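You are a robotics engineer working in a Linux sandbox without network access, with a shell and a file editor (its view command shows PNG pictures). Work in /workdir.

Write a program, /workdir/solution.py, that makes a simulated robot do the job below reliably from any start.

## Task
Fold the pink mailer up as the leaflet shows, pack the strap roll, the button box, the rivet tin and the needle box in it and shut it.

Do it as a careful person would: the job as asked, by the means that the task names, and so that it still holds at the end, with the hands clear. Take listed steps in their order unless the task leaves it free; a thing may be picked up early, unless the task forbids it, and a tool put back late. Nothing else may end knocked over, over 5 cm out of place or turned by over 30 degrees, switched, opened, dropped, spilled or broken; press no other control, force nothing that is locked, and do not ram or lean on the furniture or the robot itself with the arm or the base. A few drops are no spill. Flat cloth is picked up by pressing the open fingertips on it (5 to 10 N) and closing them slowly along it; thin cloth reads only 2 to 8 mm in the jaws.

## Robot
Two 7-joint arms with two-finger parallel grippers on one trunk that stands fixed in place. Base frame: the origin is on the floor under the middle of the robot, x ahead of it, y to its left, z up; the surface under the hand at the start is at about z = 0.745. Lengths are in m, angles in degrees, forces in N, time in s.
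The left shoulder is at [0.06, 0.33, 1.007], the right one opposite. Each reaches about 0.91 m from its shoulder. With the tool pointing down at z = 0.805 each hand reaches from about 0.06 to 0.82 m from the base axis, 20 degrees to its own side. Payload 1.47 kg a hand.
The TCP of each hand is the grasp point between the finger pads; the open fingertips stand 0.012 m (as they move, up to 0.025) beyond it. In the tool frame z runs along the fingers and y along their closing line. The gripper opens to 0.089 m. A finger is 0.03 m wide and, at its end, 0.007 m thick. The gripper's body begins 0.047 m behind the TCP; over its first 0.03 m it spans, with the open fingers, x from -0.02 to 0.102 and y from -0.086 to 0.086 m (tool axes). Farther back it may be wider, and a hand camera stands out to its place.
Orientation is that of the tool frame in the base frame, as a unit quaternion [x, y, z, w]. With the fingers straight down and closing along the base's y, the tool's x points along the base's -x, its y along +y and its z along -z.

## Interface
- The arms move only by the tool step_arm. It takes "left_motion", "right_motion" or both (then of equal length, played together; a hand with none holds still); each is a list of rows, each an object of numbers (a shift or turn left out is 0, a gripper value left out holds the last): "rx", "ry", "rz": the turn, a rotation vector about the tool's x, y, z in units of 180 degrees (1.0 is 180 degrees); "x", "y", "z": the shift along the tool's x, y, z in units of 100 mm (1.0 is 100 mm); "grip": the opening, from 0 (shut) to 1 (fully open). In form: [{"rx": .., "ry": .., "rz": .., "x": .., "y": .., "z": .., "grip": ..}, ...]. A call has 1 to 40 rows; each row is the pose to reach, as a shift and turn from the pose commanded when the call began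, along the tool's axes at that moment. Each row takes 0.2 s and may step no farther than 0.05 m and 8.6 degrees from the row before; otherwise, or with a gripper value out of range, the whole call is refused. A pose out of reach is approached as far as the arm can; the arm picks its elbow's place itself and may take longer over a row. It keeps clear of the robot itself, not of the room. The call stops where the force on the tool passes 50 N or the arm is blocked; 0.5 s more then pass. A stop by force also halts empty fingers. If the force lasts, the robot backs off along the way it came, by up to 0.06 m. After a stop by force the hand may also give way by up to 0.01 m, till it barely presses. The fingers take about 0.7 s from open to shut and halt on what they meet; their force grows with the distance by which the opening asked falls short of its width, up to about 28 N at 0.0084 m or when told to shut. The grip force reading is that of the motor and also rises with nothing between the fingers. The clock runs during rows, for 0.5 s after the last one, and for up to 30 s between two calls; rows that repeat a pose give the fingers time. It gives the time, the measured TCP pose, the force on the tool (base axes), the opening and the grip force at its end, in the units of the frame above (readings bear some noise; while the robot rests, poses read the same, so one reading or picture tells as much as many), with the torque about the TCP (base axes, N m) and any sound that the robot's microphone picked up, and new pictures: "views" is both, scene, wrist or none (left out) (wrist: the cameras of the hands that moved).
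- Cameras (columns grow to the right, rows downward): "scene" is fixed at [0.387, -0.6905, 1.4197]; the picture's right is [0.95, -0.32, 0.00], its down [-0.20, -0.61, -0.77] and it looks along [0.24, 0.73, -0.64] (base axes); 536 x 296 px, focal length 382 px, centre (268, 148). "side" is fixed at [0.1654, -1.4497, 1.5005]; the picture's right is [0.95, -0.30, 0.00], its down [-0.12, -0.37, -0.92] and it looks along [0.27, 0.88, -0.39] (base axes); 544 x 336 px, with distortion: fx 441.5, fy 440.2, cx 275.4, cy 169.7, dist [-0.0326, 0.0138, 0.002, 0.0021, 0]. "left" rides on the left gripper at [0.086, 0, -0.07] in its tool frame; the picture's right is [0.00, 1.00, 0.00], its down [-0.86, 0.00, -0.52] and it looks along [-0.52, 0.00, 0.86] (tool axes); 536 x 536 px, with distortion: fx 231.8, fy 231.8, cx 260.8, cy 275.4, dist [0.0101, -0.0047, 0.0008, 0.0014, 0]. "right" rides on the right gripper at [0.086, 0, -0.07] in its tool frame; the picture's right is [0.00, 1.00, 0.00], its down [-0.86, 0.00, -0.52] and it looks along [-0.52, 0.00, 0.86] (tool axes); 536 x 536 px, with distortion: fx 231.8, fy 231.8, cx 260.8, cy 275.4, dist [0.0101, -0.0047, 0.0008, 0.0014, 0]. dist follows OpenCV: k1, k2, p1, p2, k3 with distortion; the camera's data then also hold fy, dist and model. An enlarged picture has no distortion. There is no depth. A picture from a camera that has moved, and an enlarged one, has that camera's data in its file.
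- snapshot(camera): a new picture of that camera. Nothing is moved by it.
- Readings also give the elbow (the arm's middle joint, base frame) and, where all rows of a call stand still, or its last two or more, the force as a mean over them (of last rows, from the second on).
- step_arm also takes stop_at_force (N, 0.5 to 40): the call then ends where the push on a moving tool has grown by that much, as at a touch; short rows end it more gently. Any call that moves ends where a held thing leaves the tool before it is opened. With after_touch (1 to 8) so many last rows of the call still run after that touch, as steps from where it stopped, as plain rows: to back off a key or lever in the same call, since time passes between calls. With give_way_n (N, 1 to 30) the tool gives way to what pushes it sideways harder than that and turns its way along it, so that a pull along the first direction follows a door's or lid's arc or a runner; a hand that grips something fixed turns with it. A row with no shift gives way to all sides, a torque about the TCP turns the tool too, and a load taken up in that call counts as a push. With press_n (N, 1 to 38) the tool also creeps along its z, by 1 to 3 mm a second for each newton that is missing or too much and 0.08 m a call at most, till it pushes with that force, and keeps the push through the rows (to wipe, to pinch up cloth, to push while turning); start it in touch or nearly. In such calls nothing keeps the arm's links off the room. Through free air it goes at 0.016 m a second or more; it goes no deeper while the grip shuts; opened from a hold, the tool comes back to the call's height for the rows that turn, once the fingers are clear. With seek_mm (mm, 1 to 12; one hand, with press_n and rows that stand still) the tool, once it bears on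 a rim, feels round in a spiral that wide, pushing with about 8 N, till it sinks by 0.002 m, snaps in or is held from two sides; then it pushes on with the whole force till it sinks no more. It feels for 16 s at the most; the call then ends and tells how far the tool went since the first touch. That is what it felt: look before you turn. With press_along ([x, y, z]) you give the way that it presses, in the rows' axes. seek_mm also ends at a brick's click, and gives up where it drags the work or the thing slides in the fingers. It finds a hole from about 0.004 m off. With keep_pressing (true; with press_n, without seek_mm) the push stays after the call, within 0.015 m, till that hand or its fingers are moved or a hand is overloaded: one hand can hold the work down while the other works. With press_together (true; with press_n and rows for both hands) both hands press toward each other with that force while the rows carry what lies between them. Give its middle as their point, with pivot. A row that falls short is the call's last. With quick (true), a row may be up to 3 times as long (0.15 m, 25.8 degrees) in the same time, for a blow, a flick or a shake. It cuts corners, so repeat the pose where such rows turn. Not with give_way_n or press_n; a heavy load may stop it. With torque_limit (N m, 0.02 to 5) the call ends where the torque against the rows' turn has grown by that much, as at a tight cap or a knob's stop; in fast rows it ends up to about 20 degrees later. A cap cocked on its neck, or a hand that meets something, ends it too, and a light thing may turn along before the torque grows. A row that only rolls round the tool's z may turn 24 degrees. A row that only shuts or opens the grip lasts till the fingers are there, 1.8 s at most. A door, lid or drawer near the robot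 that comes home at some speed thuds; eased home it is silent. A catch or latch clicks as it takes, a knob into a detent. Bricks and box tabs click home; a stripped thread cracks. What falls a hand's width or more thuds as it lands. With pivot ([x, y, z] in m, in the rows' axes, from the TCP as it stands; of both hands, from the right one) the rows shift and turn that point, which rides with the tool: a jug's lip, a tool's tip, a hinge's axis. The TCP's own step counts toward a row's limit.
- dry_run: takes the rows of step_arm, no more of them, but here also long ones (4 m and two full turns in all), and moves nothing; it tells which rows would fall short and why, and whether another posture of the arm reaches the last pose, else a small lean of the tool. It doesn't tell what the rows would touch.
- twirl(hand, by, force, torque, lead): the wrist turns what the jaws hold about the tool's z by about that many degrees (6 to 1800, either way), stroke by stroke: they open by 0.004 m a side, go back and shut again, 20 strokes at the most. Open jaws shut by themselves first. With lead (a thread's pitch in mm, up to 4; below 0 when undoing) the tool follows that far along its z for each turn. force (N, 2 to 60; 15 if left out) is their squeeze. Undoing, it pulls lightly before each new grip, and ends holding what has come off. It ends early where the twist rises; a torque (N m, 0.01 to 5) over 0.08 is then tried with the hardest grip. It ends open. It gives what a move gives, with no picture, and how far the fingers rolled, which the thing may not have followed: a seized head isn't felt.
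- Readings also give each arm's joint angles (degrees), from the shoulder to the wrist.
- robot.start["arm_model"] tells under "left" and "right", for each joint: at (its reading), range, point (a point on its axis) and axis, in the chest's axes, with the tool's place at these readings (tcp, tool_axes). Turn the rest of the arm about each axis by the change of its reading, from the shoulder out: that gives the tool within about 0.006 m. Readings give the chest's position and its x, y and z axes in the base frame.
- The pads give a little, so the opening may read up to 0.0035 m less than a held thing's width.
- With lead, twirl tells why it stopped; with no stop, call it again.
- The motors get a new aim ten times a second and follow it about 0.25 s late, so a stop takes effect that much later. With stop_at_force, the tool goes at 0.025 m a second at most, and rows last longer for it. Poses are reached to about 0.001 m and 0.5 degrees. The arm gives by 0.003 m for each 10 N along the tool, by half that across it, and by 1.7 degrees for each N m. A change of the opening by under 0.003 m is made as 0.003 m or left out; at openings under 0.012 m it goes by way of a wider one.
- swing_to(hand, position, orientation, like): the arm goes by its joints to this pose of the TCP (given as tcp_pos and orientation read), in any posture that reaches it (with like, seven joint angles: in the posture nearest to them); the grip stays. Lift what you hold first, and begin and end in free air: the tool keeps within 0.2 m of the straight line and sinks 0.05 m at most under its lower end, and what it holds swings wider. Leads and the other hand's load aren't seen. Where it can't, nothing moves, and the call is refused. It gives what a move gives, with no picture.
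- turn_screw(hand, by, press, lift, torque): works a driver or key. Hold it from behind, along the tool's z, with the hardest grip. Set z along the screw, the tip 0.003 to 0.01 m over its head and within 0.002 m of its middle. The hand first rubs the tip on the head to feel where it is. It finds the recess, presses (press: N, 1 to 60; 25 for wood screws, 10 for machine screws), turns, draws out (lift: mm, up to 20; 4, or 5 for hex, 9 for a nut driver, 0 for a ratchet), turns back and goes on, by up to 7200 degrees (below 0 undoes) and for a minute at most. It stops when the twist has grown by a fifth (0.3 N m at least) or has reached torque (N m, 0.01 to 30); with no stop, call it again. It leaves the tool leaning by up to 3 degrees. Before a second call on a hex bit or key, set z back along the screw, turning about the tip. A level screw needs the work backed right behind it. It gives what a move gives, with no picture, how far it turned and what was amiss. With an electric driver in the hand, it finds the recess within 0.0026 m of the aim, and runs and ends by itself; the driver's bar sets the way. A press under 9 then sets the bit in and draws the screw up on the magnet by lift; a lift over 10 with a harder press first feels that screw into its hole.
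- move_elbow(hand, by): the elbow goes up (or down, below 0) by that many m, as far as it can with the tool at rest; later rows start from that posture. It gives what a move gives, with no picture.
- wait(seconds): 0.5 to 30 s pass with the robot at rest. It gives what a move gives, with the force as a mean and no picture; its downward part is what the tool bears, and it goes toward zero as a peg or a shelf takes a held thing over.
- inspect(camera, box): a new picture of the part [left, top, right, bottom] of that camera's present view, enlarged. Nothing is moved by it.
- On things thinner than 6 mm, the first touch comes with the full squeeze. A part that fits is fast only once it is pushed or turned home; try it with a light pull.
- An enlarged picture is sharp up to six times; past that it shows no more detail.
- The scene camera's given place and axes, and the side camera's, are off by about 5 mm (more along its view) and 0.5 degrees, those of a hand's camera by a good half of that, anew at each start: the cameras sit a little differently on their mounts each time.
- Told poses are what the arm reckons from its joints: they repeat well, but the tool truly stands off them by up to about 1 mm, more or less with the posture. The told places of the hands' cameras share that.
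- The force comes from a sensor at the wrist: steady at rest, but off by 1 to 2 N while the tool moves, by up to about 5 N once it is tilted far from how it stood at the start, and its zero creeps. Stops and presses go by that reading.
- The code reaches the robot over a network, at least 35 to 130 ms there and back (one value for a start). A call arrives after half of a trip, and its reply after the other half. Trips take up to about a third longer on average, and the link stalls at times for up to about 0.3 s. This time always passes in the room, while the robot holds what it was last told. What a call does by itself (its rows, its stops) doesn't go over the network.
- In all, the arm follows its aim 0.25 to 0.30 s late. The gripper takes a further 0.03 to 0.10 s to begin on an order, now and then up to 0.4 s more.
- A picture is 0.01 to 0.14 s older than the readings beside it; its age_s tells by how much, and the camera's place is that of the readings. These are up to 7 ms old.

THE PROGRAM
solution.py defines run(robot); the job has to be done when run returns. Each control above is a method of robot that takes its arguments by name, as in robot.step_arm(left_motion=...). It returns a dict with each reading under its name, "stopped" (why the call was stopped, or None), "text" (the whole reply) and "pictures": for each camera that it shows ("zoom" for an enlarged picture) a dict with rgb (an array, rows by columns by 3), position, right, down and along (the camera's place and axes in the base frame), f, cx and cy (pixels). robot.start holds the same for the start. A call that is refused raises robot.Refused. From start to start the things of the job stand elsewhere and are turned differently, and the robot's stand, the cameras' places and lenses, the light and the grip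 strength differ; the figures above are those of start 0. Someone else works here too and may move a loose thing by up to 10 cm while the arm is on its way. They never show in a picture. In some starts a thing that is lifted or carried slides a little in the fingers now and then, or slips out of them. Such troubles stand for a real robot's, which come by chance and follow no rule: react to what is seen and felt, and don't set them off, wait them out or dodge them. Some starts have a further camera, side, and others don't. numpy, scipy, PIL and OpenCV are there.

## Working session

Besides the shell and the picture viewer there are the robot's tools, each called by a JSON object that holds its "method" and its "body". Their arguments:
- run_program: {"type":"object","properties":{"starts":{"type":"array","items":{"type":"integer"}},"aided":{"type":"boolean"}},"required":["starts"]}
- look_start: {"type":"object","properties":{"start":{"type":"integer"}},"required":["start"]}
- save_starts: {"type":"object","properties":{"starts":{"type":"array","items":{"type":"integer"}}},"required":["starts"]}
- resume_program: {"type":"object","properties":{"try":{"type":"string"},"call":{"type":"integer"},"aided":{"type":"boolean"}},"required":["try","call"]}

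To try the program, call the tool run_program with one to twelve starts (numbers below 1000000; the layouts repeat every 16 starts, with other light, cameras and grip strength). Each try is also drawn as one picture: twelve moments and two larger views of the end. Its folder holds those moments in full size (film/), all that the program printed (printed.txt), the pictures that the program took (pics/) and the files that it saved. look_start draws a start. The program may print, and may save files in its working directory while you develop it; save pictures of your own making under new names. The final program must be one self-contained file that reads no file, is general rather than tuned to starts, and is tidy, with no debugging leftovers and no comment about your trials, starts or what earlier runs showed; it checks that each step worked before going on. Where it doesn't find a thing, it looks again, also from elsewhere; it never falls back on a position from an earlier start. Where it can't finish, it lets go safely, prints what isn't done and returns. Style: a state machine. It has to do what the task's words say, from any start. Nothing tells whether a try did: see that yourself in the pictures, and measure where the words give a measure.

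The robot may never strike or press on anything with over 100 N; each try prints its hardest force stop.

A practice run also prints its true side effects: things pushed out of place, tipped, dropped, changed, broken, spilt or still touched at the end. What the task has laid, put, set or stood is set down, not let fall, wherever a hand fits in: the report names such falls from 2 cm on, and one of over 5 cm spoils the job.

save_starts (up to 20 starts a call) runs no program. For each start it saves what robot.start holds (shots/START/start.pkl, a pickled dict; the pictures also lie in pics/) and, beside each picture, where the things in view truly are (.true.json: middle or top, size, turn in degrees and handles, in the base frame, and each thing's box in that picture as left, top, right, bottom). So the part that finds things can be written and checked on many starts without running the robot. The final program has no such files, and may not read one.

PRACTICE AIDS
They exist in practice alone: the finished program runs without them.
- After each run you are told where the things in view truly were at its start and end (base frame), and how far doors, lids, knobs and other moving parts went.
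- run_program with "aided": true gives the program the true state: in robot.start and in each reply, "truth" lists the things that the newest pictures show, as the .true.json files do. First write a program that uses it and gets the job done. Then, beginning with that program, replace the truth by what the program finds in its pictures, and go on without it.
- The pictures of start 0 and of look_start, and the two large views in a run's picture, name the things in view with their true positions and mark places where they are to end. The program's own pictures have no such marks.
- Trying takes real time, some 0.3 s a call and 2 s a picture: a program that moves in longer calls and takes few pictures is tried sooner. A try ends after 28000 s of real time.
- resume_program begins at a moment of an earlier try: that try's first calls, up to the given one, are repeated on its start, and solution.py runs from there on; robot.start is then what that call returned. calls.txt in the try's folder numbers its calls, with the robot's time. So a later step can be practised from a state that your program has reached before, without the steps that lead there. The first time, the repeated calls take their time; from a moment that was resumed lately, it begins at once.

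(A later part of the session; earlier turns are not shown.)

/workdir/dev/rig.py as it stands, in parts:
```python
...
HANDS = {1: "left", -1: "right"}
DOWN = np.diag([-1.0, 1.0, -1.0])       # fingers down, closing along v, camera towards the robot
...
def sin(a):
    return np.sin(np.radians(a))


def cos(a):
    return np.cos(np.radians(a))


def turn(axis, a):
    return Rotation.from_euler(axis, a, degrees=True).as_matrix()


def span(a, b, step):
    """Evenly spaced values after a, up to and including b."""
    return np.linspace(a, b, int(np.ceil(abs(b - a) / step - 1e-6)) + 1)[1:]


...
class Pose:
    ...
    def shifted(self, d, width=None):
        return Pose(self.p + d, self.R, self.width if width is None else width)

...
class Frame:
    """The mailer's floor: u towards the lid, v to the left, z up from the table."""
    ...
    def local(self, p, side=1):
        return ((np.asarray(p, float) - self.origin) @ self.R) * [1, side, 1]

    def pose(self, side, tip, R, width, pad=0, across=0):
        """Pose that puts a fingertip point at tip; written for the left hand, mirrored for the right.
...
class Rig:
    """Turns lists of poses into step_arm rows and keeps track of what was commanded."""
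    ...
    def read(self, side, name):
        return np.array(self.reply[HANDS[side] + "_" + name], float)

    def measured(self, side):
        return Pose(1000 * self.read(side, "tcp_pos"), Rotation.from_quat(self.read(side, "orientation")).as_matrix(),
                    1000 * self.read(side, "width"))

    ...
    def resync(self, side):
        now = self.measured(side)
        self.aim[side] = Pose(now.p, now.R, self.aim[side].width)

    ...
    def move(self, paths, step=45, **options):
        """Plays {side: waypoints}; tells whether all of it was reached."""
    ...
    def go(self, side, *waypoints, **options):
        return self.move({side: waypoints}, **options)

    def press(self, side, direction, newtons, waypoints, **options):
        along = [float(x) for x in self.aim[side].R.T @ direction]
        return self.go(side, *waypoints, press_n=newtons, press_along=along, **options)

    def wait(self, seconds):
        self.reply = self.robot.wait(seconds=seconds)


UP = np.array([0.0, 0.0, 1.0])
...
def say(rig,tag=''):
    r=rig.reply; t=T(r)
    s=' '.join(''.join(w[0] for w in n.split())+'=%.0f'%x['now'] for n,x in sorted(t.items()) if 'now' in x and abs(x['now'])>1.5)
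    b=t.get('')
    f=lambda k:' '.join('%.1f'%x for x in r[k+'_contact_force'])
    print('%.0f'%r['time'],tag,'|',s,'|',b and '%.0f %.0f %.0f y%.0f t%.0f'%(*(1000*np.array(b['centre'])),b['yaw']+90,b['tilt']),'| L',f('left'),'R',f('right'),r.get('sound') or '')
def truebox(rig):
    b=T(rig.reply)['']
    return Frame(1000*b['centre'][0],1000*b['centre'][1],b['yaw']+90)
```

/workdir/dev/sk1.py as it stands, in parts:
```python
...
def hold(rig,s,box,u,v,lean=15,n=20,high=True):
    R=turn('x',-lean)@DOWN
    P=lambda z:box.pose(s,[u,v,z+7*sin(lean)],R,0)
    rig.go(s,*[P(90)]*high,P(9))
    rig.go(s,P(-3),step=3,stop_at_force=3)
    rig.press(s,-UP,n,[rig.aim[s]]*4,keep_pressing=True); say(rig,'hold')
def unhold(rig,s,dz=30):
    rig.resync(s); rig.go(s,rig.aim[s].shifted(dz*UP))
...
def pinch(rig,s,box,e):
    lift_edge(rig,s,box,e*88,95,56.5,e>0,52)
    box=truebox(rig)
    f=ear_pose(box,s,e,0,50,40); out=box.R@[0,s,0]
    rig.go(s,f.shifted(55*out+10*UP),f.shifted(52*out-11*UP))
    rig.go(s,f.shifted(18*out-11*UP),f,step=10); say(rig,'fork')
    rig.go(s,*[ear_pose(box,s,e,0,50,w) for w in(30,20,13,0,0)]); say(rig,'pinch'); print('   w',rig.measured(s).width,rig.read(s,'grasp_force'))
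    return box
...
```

View /tmp/m.png

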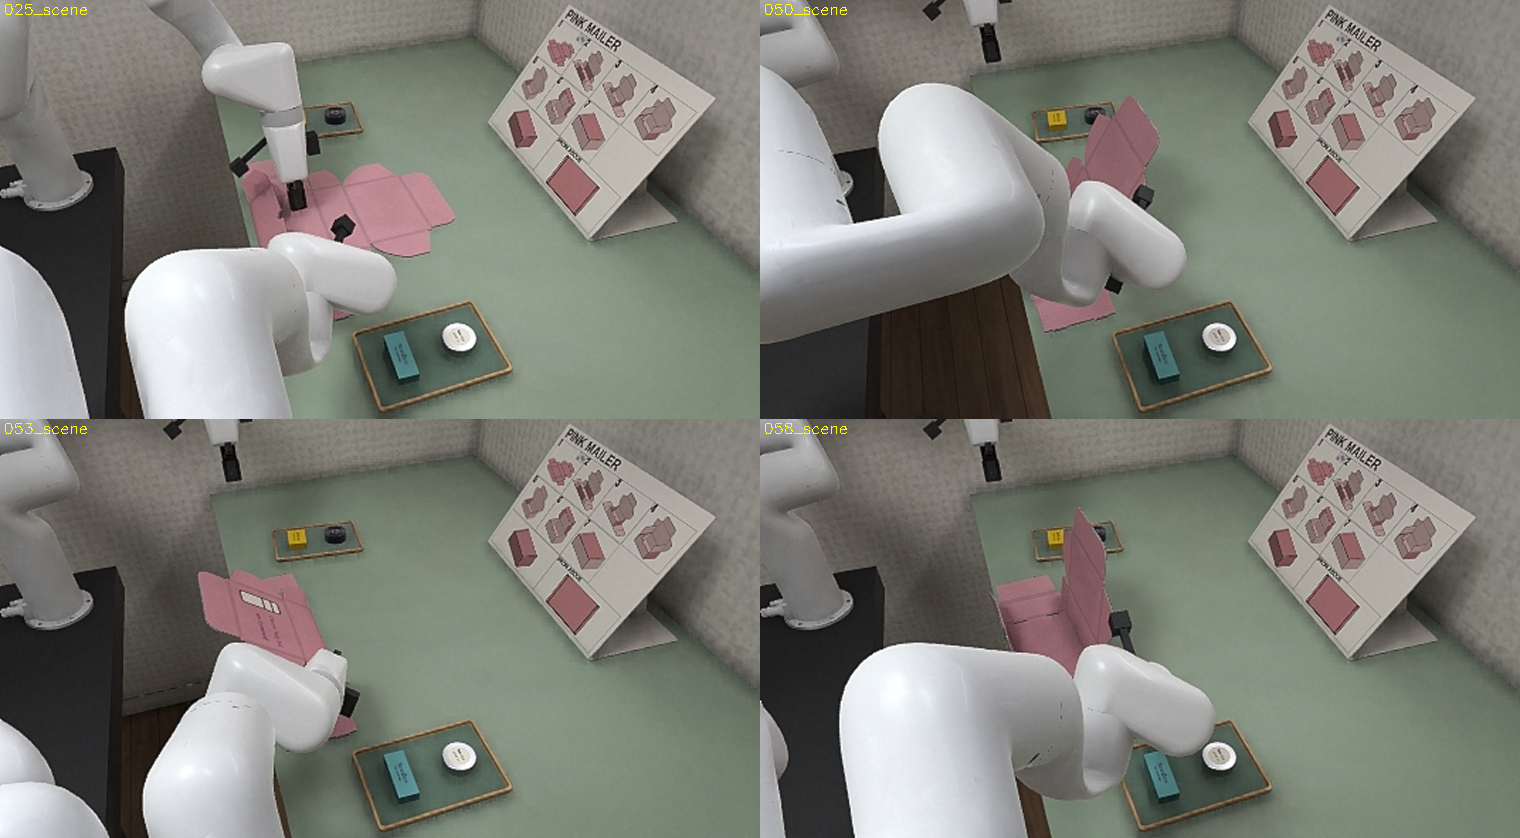

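```bash
cd /workdir
cat > dev/sk2.py <<'E'
def swing(rig,s,p,like):
    rig.reply=rig.robot.swing_to(hand=HANDS[s],position=list(p.p/1000),orientation=list(Rotation.from_matrix(p.R).as_quat()),like=like); rig.resync(s)
def pusher(box,s,e,ga,out=0):
    lean=np.interp(ga,[60,90,135],[48,35,15]) if e>0 else 15
    tilt=np.interp(ga,[30,90],[0,15]) if e>0 else np.interp(ga,[90,150],[0,-8])
    R=turn('y',-tilt)@turn('x',-lean)@DOWN
    h=15*abs(cos(ga))+7*abs(sin(ga))+1.5+out
    c=np.array([e*64,95])+36*np.array([-e*sin(ga),cos(ga)])+h*np.array([e*cos(ga),sin(ga)])
    return box.pose(s,[*c,15+7*sin(lean)],R,0)
def ear(rig,s,box,e,top=168,hold=2):
    out=box.R@[0,s,0]
    a=pusher(box,s,e,0,14)
    if e>0: rig.go(s,a.shifted(50*out+40*UP-90*box.R[:,0]),a.shifted(45*out+20*UP),a)
    else: rig.go(s,a.shifted(90*UP),a)
    say(rig,'at ear')
    rig.go(s,*[pusher(box,s,e,g) for g in span(0,top,14)]); say(rig,'ear over')
    rig.wait(hold)
    rig.go(s,*[pusher(box,s,e,g) for g in span(top,90,20)],pusher(box,s,e,90,25),pusher(box,s,e,90,25).shifted(60*UP+20*out)); say(rig,'ear')
E
cat > dev/t5.py <<'E'
def run(robot):
    rig=Rig(robot); s=-1
    box=Frame(470,60,2)
    rig.go(s,box.pose(s,[30,250,170],rig.aim[s].R*np.outer([1,s,1],[1,s,1]),0))
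    swing(rig,s,box.pose(s,[-80,200,150],turn('x',-15)@DOWN,0),[70,-20,-40,115,-15,75,-143])
    rig.go(-s,box.pose(-s,[-10,52,150],DOWN,0),views='wrist')
    for s in(-1,1):
        box=truebox(rig)
        hold(rig,-s,box,0,52,lean=0,n=15)
        for e in(-1,1): ear(rig,s,box,e,hold=2 if s<0 else .5)
        unhold(rig,-s,120)
        rig.move({s:[box.pose(s,[-20,200,150],DOWN,0),box.pose(s,[0,52,150],DOWN,0)],-s:[box.pose(-s,[-40,200,150],DOWN,0)]},views='both')
        say(rig,'swap')
E
cat dev/rig.py dev/sk1.py dev/sk2.py dev/t5.py > solution.py
```

```text
(no output)
```

{"method": "resume_program", "body": {"try": "runs/018_start0", "call": 46, "aided": true}}

```text
start 0: the program ran to its end; ended at 153 s after 29 calls; force stops 0; side effects: none; picture: runs/019_start0/film.png
truly, at the start (base frame, m): pink mailer middle [0.556, 0.065, 0.746], turned -90.0 degrees; strap roll middle [0.654, 0.399, 0.76], turned -93.0 degrees; pink mailer inside top [0.56, 0.065, 0.748], turned -90.0 degrees; button box middle [0.565, 0.408, 0.759], turned -99.0 degrees; rivet tin middle [0.653, -0.275, 0.759], turned -88.0 degrees; needle box middle [0.563, -0.274, 0.758], turned -93.0 degrees; pink mailer left front ear middle [0.464, 0.188, 0.746], turned to -0.0 degrees (shut 90.0, open 0.0); pink mailer front wall middle [0.463, 0.065, 0.746], turned to 0.0 degrees (shut 90.0, open 0.0); pink mailer left outer wall middle [0.556, 0.195, 0.746], turned to 0.0 degrees (shut 90.0, open 0.0); pink mailer left wall top middle [0.556, 0.23, 0.746], turned to 0.0 degrees (shut 90.0, open 0.0); pink mailer right front ear middle [0.464, -0.057, 0.746], turned to -0.0 degrees (shut 90.0, open 0.0); pink mailer left inner wall middle [0.556, 0.264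, 0.746], turned to 0.0 degrees (shut 90.0, open 0.0); pink mailer right inner wall middle [0.555, -0.134, 0.746], turned to 0.0 degrees (shut 90.0, open 0.0); pink mailer right wall top middle [0.556, -0.1, 0.746], turned to 0.0 degrees (shut 90.0, open 0.0); pink mailer right outer wall middle [0.556, -0.065, 0.746], turned to 0.0 degrees (shut 90.0, open 0.0); pink mailer left back ear middle [0.647, 0.187, 0.746], turned to 0.0 degrees (shut 90.0, open 0.0)
truly, at the end (base frame, m): pink mailer middle [0.473, 0.052, 0.746], turned -91.0 degrees; strap roll middle [0.654, 0.399, 0.76], turned -93.0 degrees; pink mailer inside top [0.477, 0.052, 0.748], turned -91.0 degrees; button box middle [0.565, 0.408, 0.759], turned -99.0 degrees; rivet tin middle [0.653, -0.275, 0.759], turned -88.0 degrees; needle box middle [0.563, -0.274, 0.758], turned -93.0 degrees; pink mailer left lid wing middle [0.567, 0.162, 0.866], turned to 0.1 degrees (shut 90.0, open 0.0); pink mailer lid middle [0.566, 0.052, 0.866], turned to -0.1 degrees (shut 90.0, open 0.0); pink mailer tuck flap middle [0.588, 0.051, 0.95], turned to 0.0 degrees (shut 90.0, open 0.0); pink mailer left front ear middle [0.432, 0.148, 0.782], turned to 90.2 degrees (shut 90.0, open 0.0); pink mailer left back ear middle [0.518, 0.154, 0.782], turned to 75.9 degrees (shut 90.0, open 0.0); pink mailer right lid wing middle [0.565, -0.059, 0.866], turned to 0.0 degrees (shut 90.0, open 0.0); pink mailer front wall middle [0.404, 0.053, 0.777], turned to 76.0 degrees (shut 90.0, open 0.0); pink mailer back wall middle [0.543, 0.052, 0.777], turned to 75.5 degrees (shut 90.0, open 0.0); pink mailer right front ear middle [0.43, -0.041, 0.782], turned to 91.8 degrees (shut 90.0, open 0.0); pink mailer right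 inner wall middle [0.472, -0.147, 0.747], turned to 0.0 degrees (shut 90.0, open 0.0)
truly, parts that move: pink mailer left front ear turns from 90 (shut) to 0 (open) degrees: -0 at the start, -19.6 to 168.5 on the way, 90.2 at the end; pink mailer front wall turns from 90 (shut) to 0 (open) degrees: 0 at the start, 0 to 143.4 on the way, 76 at the end; pink mailer left outer wall turns from 90 (shut) to 0 (open) degrees: 0 at the start, 0 to 0.2 on the way, 0 at the end; pink mailer left wall top turns from 90 (shut) to 0 (open) degrees: 0 at the start, 0 to 0 on the way, 0 at the end; pink mailer right front ear turns from 90 (shut) to 0 (open) degrees: -0 at the start, -22.8 to 165.3 on the way, 91.8 at the end; pink mailer left inner wall turns from 90 (shut) to 0 (open) degrees: 0 at the start, -0.1 to 0 on the way, -0 at the end; pink mailer right inner wall turns from 90 (shut) to 0 (open) degrees: 0 at the start, 0 to 0 on the way, 0 at the end; pink mailer right wall top turns from 90 (shut) to 0 (open) degrees: 0 at the start, 0 to 0 on the way, 0 at the end
103 hold | bw=82 fw=83 lbe=-5 lfe=-8 | 470 58 746 y4 t0 | L -4.4 1.6 14.0 R 0.1 -0.1 0.1 
105 at ear | bw=82 fw=83 lbe=-5 lfe=-8 | 470 58 746 y4 t0 | L -4.3 1.6 14.0 R 0.0 -0.1 -0.2 
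108 ear over | bw=82 fw=77 lbe=-5 lfe=-8 rbe=4 rfe=165 | 470 58 746 y4 t0 | L -4.4 1.6 13.8 R 0.7 -0.4 -0.1 
113 ear | bw=82 fw=77 lbe=-5 lfe=-8 rfe=92 | 470 58 746 y4 t0 | L -4.2 2.1 13.4 R 0.0 0.2 0.1 
115 at ear | bw=82 fw=77 lbe=-5 lfe=-8 rbe=4 | 470 58 746 y4 t0 | L -4.2 1.1 13.9 R -0.2 0.3 -0.2 
119 ear over | bw=72 fw=77 lbe=-5 lfe=-8 rbe=161 rfe=92 | 470 58 746 y4 t0 | L -3.5 1.4 15.8 R -0.9 -0.3 0.4 
124 ear | bw=72 fw=77 lbe=-5 lfe=-8 rbe=92 | 470 58 746 y4 t0 | L -3.1 1.5 15.2 R -0.2 0.4 -0.2 
128 swap | bw=72 fw=77 lfe=-8 rbe=92 rfe=92 | 470 58 746 y4 t0 | L -0.2 0.0 0.3 R -0.4 0.0 0.2 
132 hold | bw=72 fw=77 lfe=-8 rbe=92 rfe=92 | 471 59 746 y4 t0 | L -0.7 0.2 0.1 R -3.6 -4.3 14.2 
134 at ear | bw=72 fw=77 lfe=-8 rbe=92 rfe=92 | 471 59 746 y4 t0 | L 0.0 0.2 0.3 R -3.4 -4.3 14.2 
137 ear over | bw=72 fw=76 lbe=-5 lfe=168 rbe=91 rfe=92 | 473 59 746 y3 t0 | L 1.0 0.4 0.5 R -1.8 -2.8 14.2 
140 ear | bw=72 fw=76 lfe=90 rbe=91 rfe=92 | 473 59 746 y3 t0 | L -0.3 0.5 0.3 R -1.4 -2.7 13.7 
142 at ear | bw=73 fw=76 lbe=-11 rbe=91 rfe=92 | 473 54 746 y0 t0 | L 4.3 14.4 5.8 R -3.1 -6.1 15.7 
145 ear over | bw=76 fw=76 lbe=144 lfe=90 rbe=91 rfe=92 | 474 52 746 y0 t0 | L -0.5 1.0 0.0 R -1.1 -4.6 15.0 
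149 ear | bw=76 fw=76 lbe=76 rbe=91 rfe=92 | 474 52 746 y0 t0 | L 0.3 0.4 -0.5 R -1.1 -5.0 15.3 
153 swap | bw=76 fw=76 lbe=76 lfe=90 rfe=92 | 473 52 746 y-1 t0 | L -0.2 0.1 0.0 R 0.3 0.0 0.1
```

```bash
cd /workdir; tail -3 runs/019_start0/calls.txt; cat > dev/sk3.py <<'E'
def chain(al,t,d):
    """point d along the inner wall, and its direction"""
    e=lambda a:np.array([cos(a),sin(a)])
    return np.array([98,1.5])+63*e(al)+7*e(al+t)+d*e(al+2*t), al+2*t
def lift_flap(rig,s,box,u=0,top=30,N=3.5):
    R=turn('x',-3)@DOWN
    P=lambda v,z:box.pose(s,[u,v,z],R,80,1)
    rig.go(s,P(233,90),P(233,6))
    rig.go(s,P(233,-4),step=2,stop_at_force=2)
    inward=box.R@[0,-s,0]
    rig.press(s,inward,N,[rig.aim[s].shifted(-.5*UP)]*5); say(rig,'edge')
    a=rig.aim[s]; print('   edge',(box.local(a.p,s)-box.local(P(228,0).p,s)).round(1))
    ps=[chain(g,min(.85*g,9),60)[0] for g in span(0,top,top/10)]
    rig.press(s,cos(25)*inward-sin(25)*UP,N,[a.shifted((z-1.5)*UP+(228-v)*inward) for v,z in ps]); say(rig,'lifted')
    print('   at',(box.local(rig.aim[s].p,s)-box.local(P(0,0).p,s)).round(1),ps[-1])
    rig.go(s,P(240,ps[-1][1]),step=15); say(rig,'let go')
def roll(rig,s,box,u=0):
    def P(v,z,lean,w): return box.pose(s,[u,v,z],turn('x',-lean)@DOWN,w,-1)   # end of the inboard pad
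    rig.go(s,P(248,70,0,20),P(248,5,0,20))
    way=[P(235,6,0,20)]
    for al,t in((15,5),(25,8),(35,9),(45,9)):
        (v,z),_=chain(al,t,60); lean=np.interp(al,[15,45],[0,15])
        way.append(P(v+13-18*np.tan(np.radians(lean)),z-20,lean,40))
    rig.go(s,*way,step=15); say(rig,'45')
    def on(al,t,d,lean,w=None):
        (v,z),a=chain(al,t,d); v+=1.5*sin(a); z-=1.5*cos(a)
        v+=np.interp(a,[120,180,240],[9,4,0])
        return P(v,z,lean,w or 102-v)
    rig.go(s,*[on(al,9,40,20,52) for al in(58,70,80,90)],step=15,views='wrist'); say(rig,'90')
    rig.go(s,*[on(90,t,38,20,52) for t in(16,23,30)],step=15); say(rig,'t30')
    rig.go(s,*[on(90,t,36,18,52) for t in(37,45)],step=15,views='wrist'); say(rig,'t45')
    for t,lean in((53,13),(61,8),(69,3),(77,0),(84,0)):
        rig.go(s,on(90,t,35,lean),step=5,views='wrist' if t==69 else 'none'); say(rig,t); print('   w',rig.measured(s).width,rig.read(s,'grasp_force'))
    rig.go(s,*[box.pose(s,[u,94.5,28],DOWN,6)]*2); say(rig,'squeeze'); print('   w',rig.measured(s).width,rig.read(s,'grasp_force'))
    rig.go(s,box.pose(s,[u,94.5,28],DOWN,40),box.pose(s,[u,94.5,100],DOWN,40),views='both'); say(rig,'open')
E
cat > dev/t6.py <<'E'
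def run(robot):
    rig=Rig(robot); s=-1
    box=Frame(473,52,-1)
    hold(rig,-s,box,0,52,lean=0,n=20)
    rig.go(s,box.pose(s,[-20,200,150],DOWN,80),views='wrist')
    box=truebox(rig)
    lift_flap(rig,s,box)
    roll(rig,s,truebox(rig))
E
cat dev/rig.py dev/sk1.py dev/sk2.py dev/sk3.py dev/t6.py > solution.py
```

```text
73 149.0 s step_arm
74 150.9 s step_arm
75 153.3 s step_arm
```

{"method": "resume_program", "body": {"try": "runs/019_start0", "call": 75, "aided": true}}

```text
start 0: the program ran to its end; ended at 185 s after 21 calls; force stops 1, the hardest at 50 N; side effects: order box is still touched; picture: runs/020_start0/film.png
truly, at the start (base frame, m): pink mailer middle [0.556, 0.065, 0.746], turned -90.0 degrees; strap roll middle [0.654, 0.399, 0.76], turned -93.0 degrees; pink mailer inside top [0.56, 0.065, 0.748], turned -90.0 degrees; button box middle [0.565, 0.408, 0.759], turned -99.0 degrees; rivet tin middle [0.653, -0.275, 0.759], turned -88.0 degrees; needle box middle [0.563, -0.274, 0.758], turned -93.0 degrees; pink mailer left front ear middle [0.464, 0.188, 0.746], turned to -0.0 degrees (shut 90.0, open 0.0); pink mailer front wall middle [0.463, 0.065, 0.746], turned to 0.0 degrees (shut 90.0, open 0.0); pink mailer left outer wall middle [0.556, 0.195, 0.746], turned to 0.0 degrees (shut 90.0, open 0.0); pink mailer left wall top middle [0.556, 0.23, 0.746], turned to 0.0 degrees (shut 90.0, open 0.0); pink mailer right front ear middle [0.464, -0.057, 0.746], turned to -0.0 degrees (shut 90.0, open 0.0); pink mailer left inner wall middle [0.556, 0.264, 0.746], turned to 0.0 degrees (shut 90.0, open 0.0); pink mailer right inner wall middle [0.555, -0.134, 0.746], turned to 0.0 degrees (shut 90.0, open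 0.0); pink mailer right wall top middle [0.556, -0.1, 0.746], turned to 0.0 degrees (shut 90.0, open 0.0); pink mailer right outer wall middle [0.556, -0.065, 0.746], turned to 0.0 degrees (shut 90.0, open 0.0); pink mailer left back ear middle [0.647, 0.187, 0.746], turned to 0.0 degrees (shut 90.0, open 0.0)
truly, at the end (base frame, m): pink mailer middle [0.477, 0.016, 0.746], turned -78.0 degrees; strap roll middle [0.654, 0.399, 0.76], turned -93.0 degrees; pink mailer inside top [0.481, 0.017, 0.748], turned -78.0 degrees; button box middle [0.565, 0.408, 0.759], turned -99.0 degrees; rivet tin middle [0.655, -0.276, 0.759], turned -87.0 degrees; needle box middle [0.565, -0.278, 0.758], turned -92.0 degrees; pink mailer left outer wall middle [0.45, 0.144, 0.747], turned to 0.0 degrees (shut 90.0, open 0.0); pink mailer left back ear middle [0.524, 0.151, 0.774], turned to -4.8 degrees (shut 90.0, open 0.0); pink mailer left front ear middle [0.408, 0.12, 0.778], turned to 40.9 degrees (shut 90.0, open 0.0); pink mailer left wall top middle [0.443, 0.178, 0.747], turned to -0.0 degrees (shut 90.0, open 0.0); pink mailer right back ear middle [0.54, -0.068, 0.784], turned to 89.5 degrees (shut 90.0, open 0.0); pink mailer right front ear middle [0.46, -0.083, 0.779], turned to 91.7 degrees (shut 90.0, open 0.0); pink mailer back wall middle [0.547, 0.031, 0.777], turned to 71.5 degrees (shut 90.0, open 0.0); pink mailer right lid wing middle [0.598, -0.071, 0.864], turned to 0.0 degrees (shut 90.0, open 0.0); pink mailer front wall middle [0.414, 0.003, 0.778], turned to 84.3 degrees (shut 90.0, open 0.0); pink mailer left inner wall middle [0.436, 0.211, 0.747], turned to -0.1 degrees (shut 90.0, open 0.0)
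truly, parts that move: pink mailer left front ear turns from 90 (shut) to 0 (open) degrees: -0 at the start, -7.8 to 80.2 on the way, 40.9 at the end; pink mailer front wall turns from 90 (shut) to 0 (open) degrees: 0 at the start, 0 to 90.9 on the way, 84.3 at the end; pink mailer left outer wall turns from 90 (shut) to 0 (open) degrees: 0 at the start, 0 to 0.4 on the way, 0 at the end; pink mailer left wall top turns from 90 (shut) to 0 (open) degrees: 0 at the start, 0 to 0 on the way, -0 at the end; pink mailer right front ear turns from 90 (shut) to 0 (open) degrees: -0 at the start, -0.6 to 164.1 on the way, 91.7 at the end; pink mailer left inner wall turns from 90 (shut) to 0 (open) degrees: 0 at the start, -0.1 to 0 on the way, -0.1 at the end; pink mailer right inner wall turns from 90 (shut) to 0 (open) degrees: 0 at the start, 0 to 0 on the way, 0 at the end; pink mailer right wall top turns from 90 (shut) to 0 (open) degrees: 0 at the start, 0 to 0 on the way, 0 at the end
159 hold | bw=72 fw=84 lbe=-5 lfe=41 rfe=92 | 476 17 746 y12 t0 | L -5.3 4.7 19.1 R 0.2 -0.2 0.0 
164 edge | bw=72 lbe=-5 lfe=41 rbe=89 rfe=92 | 476 17 746 y12 t0 | L -5.7 5.1 21.0 R -0.2 -2.5 4.4 
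   edge [ 0.6  2.5 10.1]
167 lifted | bw=72 lbe=-5 lfe=41 rbe=89 rfe=92 | 477 17 746 y12 t0 | L -5.1 4.4 18.7 R -0.3 -0.2 -0.1 
   at [  0.6 187.5  83.8] [198.14745855  81.99393227]
168 let go | bw=72 fw=84 lbe=-5 lfe=41 | 477 17 746 y12 t0 | L -6.2 5.4 21.5 R 0.0 0.2 -0.1 
172 45 | bw=72 fw=84 lbe=-5 lfe=41 | 477 17 746 y12 t0 | L -5.1 4.5 18.8 R 0.2 -0.4 -0.4 
175 90 | bw=72 fw=84 lbe=-5 lfe=41 rbe=89 rfe=92 | 477 17 746 y12 t0 | L -5.3 4.0 18.6 R -0.3 0.4 -0.6 
176 t30 | bw=72 fw=84 lbe=-5 lfe=41 rbe=89 rfe=92 | 477 16 746 y12 t0 | L -4.9 4.3 18.7 R 0.1 0.1 0.3 
177 t45 | bw=72 lbe=-5 lfe=41 rbe=89 rfe=92 | 477 16 746 y12 t0 | L -4.0 3.6 20.1 R -0.1 0.2 0.1 
178 53 | bw=72 lbe=-5 lfe=41 rbe=89 rfe=92 | 477 16 746 y12 t0 | L -4.5 4.1 19.8 R -0.1 0.3 0.1 
   w 40.7 0.0
179 61 | bw=72 lbe=-5 lfe=41 rbe=89 rfe=92 | 477 16 746 y12 t0 | L -4.2 4.2 19.9 R -0.3 0.1 0.3 
   w 37.699999999999996 0.1
181 69 | bw=72 fw=84 lbe=-5 lfe=41 rbe=89 rfe=92 | 477 16 746 y12 t0 | L -4.2 4.1 20.0 R 0.0 0.1 0.5 
   w 34.8 0.1
182 77 | bw=72 fw=84 lbe=-5 lfe=41 rbe=89 rfe=92 | 477 16 746 y12 t0 | L -4.1 4.2 20.3 R -0.2 -0.1 -0.2 
   w 27.400000000000002 0.0
183 84 | bw=72 fw=84 lbe=-5 lfe=41 rbe=89 rfe=92 | 477 16 746 y12 t0 | L -3.9 3.8 19.6 R 0.0 -0.2 0.3 
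   w 20.0 0.1
184 squeeze | bw=72 fw=84 lbe=-5 lfe=41 rbe=90 rfe=92 | 477 16 746 y12 t0 | L -3.9 3.7 19.9 R 0.0 -0.4 0.2 
   w 5.6 0.2
185 open | bw=72 fw=84 lbe=-5 lfe=41 rbe=90 rfe=92 | 477 16 746 y12 t0 | L -3.8 4.1 19.8 R 0.2 -0.4 0.0
```

```bash
cd /workdir; ls; ls dev runs; cat dev/rig.py
```

```text
dev
pics
runs
shots
solution.py
start0
dev:
base.py
cam.py
ikwall.py
ikwall2.py
kin.py
mont.py
rig.py
sk1.py
sk2.py
sk3.py
t1.py
t2.py
t3.py
t4.py
t5.py
t6.py

runs:
002_start0
003_start0
004_start0
005_start0
006_start0
007_start0
008_start0
009_start0
010_start0
011_start0
012_start0
013_start0
014_start0
015_start0
016_start0
017_start0
018_start0
019_start0
020_start0
import numpy as np
import cv2
from scipy.spatial.transform import Rotation

# Lengths are in mm and angles in degrees unless a name says otherwise.
HANDS = {1: "left", -1: "right"}
DOWN = np.diag([-1.0, 1.0, -1.0])       # fingers down, closing along v, camera towards the robot
HALF_TURN = np.diag([-1.0, -1.0, 1.0])
JAW = 88.8


def sin(a):
    return np.sin(np.radians(a))


def cos(a):
    return np.cos(np.radians(a))


def turn(axis, a):
    return Rotation.from_euler(axis, a, degrees=True).as_matrix()


def span(a, b, step):
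    """Evenly spaced values after a, up to and including b."""
    return np.linspace(a, b, int(np.ceil(abs(b - a) / step - 1e-6)) + 1)[1:]


def tip_length(width):
    """How far the fingertips stand beyond the TCP at this opening."""
    return np.interp(width / JAW, [0, .1, .2, .35, .5, .62, .75, .88, 1], [24.1, 24.8, 25.1, 24.9, 23.7, 22.1, 19.6, 16.4, 12.3])


class Pose:
    """TCP place and axes in the base frame, and the opening."""

    def __init__(self, p, R, width):
        self.p, self.R, self.width = np.array(p, float), R, float(width)

    def shifted(self, d, width=None):
        return Pose(self.p + d, self.R, self.width if width is None else width)

    def toward(self, other, t):
        rotvec = Rotation.from_matrix(self.R.T @ other.R).as_rotvec()
        return Pose(self.p + t * (other.p - self.p), self.R @ Rotation.from_rotvec(t * rotvec).as_matrix(),
                    self.width + t * (other.width - self.width))

    def angle_to(self, other):
        return np.degrees(Rotation.from_matrix(self.R.T @ other.R).magnitude())


class Frame:
    """The mailer's floor: u towards the lid, v to the left, z up from the table."""

    def __init__(self, x, y, yaw, z=745.0):
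        self.origin, self.yaw, self.R = np.array([x, y, z], float), yaw, turn("z", yaw)

    def point(self, p, side=1):
        return self.origin + (np.asarray(p, float) * [1, side, 1]) @ self.R.T

    def local(self, p, side=1):
        return ((np.asarray(p, float) - self.origin) @ self.R) * [1, side, 1]

    def pose(self, side, tip, R, width, pad=0, across=0):
        """Pose that puts a fingertip point at tip; written for the left hand, mirrored for the right.

        pad is +1 or -1 for the end of that finger's pad and 0 for the point between the two."""
        mirror = np.diag([1.0, side, 1.0])
        tcp = np.asarray(tip, float) - R @ [across, pad * width / 2, tip_length(width)]
        return Pose(self.point(tcp, side), self.R @ mirror @ R @ mirror, width)


class Rig:
    """Turns lists of poses into step_arm rows and keeps track of what was commanded."""

    def __init__(self, robot):
        self.robot = robot
        self.reply = robot.start
        self.aim = {s: self.measured(s) for s in HANDS}
        self.unsure = {s: False for s in HANDS}

    def read(self, side, name):
        return np.array(self.reply[HANDS[side] + "_" + name], float)

    def measured(self, side):
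        return Pose(1000 * self.read(side, "tcp_pos"), Rotation.from_quat(self.read(side, "orientation")).as_matrix(),
                    1000 * self.read(side, "width"))

    def force(self, side):
        return self.read(side, "contact_force")

    def resync(self, side):
        now = self.measured(side)
        self.aim[side] = Pose(now.p, now.R, self.aim[side].width)

    def dense(self, side, waypoints, step):
        poses, last = [], self.aim[side]
        for goal in waypoints:
            count = max(1, np.linalg.norm(goal.p - last.p) / step, last.angle_to(goal) / 8.4)
            poses += [last.toward(goal, t) for t in span(0, 1, 1 / np.ceil(count))]
            last = goal
        return poses

    def rows(self, side, poses):
        start, rows = self.aim[side], []
        for pose in poses:
            shift = start.R.T @ (pose.p - start.p) / 100
            rotvec = Rotation.from_matrix(start.R.T @ pose.R).as_rotvec() / np.pi
            values = [*shift, *rotvec, np.clip(pose.width / JAW, 0, 1)]
            rows.append(dict(zip(("x", "y", "z", "rx", "ry", "rz", "grip"), map(float, values))))
        return rows

    def move(self, paths, step=45, **options):
        """Plays {side: waypoints}; tells whether all of it was reached."""
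        todo = {s: self.dense(s, way, step) for s, way in paths.items()}
        length = max(map(len, todo.values()))
        todo = {s: poses + poses[-1:] * (length - len(poses)) for s, poses in todo.items()}
        for first in range(0, length, 40):
            chunk = {s: poses[first:first + 40] for s, poses in todo.items()}
            motion = {HANDS[s] + "_motion": self.rows(s, poses) for s, poses in chunk.items()}
            self.reply = self.robot.step_arm(**motion, **options)
            short = self.reply["stopped"] or "out of reach" in self.reply["text"]
            for s, poses in chunk.items():
                self.aim[s] = poses[-1]
                if short or "press_n" in options:
                    self.resync(s)
                    self.unsure[s] = True
                elif self.unsure[s] and np.linalg.norm(self.force(s)) < 1.5:
                    self.resync(s)
                    self.unsure[s] = False
            if short:
                if "stop_at_force" not in options:
                    print("SHORT", self.reply["stopped"], [l for l in self.reply["text"].split("\n") if "reach" in l])
                return False
        return True

    def go(self, side, *waypoints, **options):
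        return self.move({side: waypoints}, **options)

    def press(self, side, direction, newtons, waypoints, **options):
        along = [float(x) for x in self.aim[side].R.T @ direction]
        return self.go(side, *waypoints, press_n=newtons, press_along=along, **options)

    def wait(self, seconds):
        self.reply = self.robot.wait(seconds=seconds)


UP = np.array([0.0, 0.0, 1.0])

# ---- debugging
def T(r):
    return {t['name'].replace('pink mailer','').strip():t for t in r.get('truth',[])}
def say(rig,tag=''):
    r=rig.reply; t=T(r)
    s=' '.join(''.join(w[0] for w in n.split())+'=%.0f'%x['now'] for n,x in sorted(t.items()) if 'now' in x and abs(x['now'])>1.5)
    b=t.get('')
    f=lambda k:' '.join('%.1f'%x for x in r[k+'_contact_force'])
    print('%.0f'%r['time'],tag,'|',s,'|',b and '%.0f %.0f %.0f y%.0f t%.0f'%(*(1000*np.array(b['centre'])),b['yaw']+90,b['tilt']),'| L',f('left'),'R',f('right'),r.get('sound') or '')
def truebox(rig):
    b=T(rig.reply)['']
    return Frame(1000*b['centre'][0],1000*b['centre'][1],b['yaw']+90)
```

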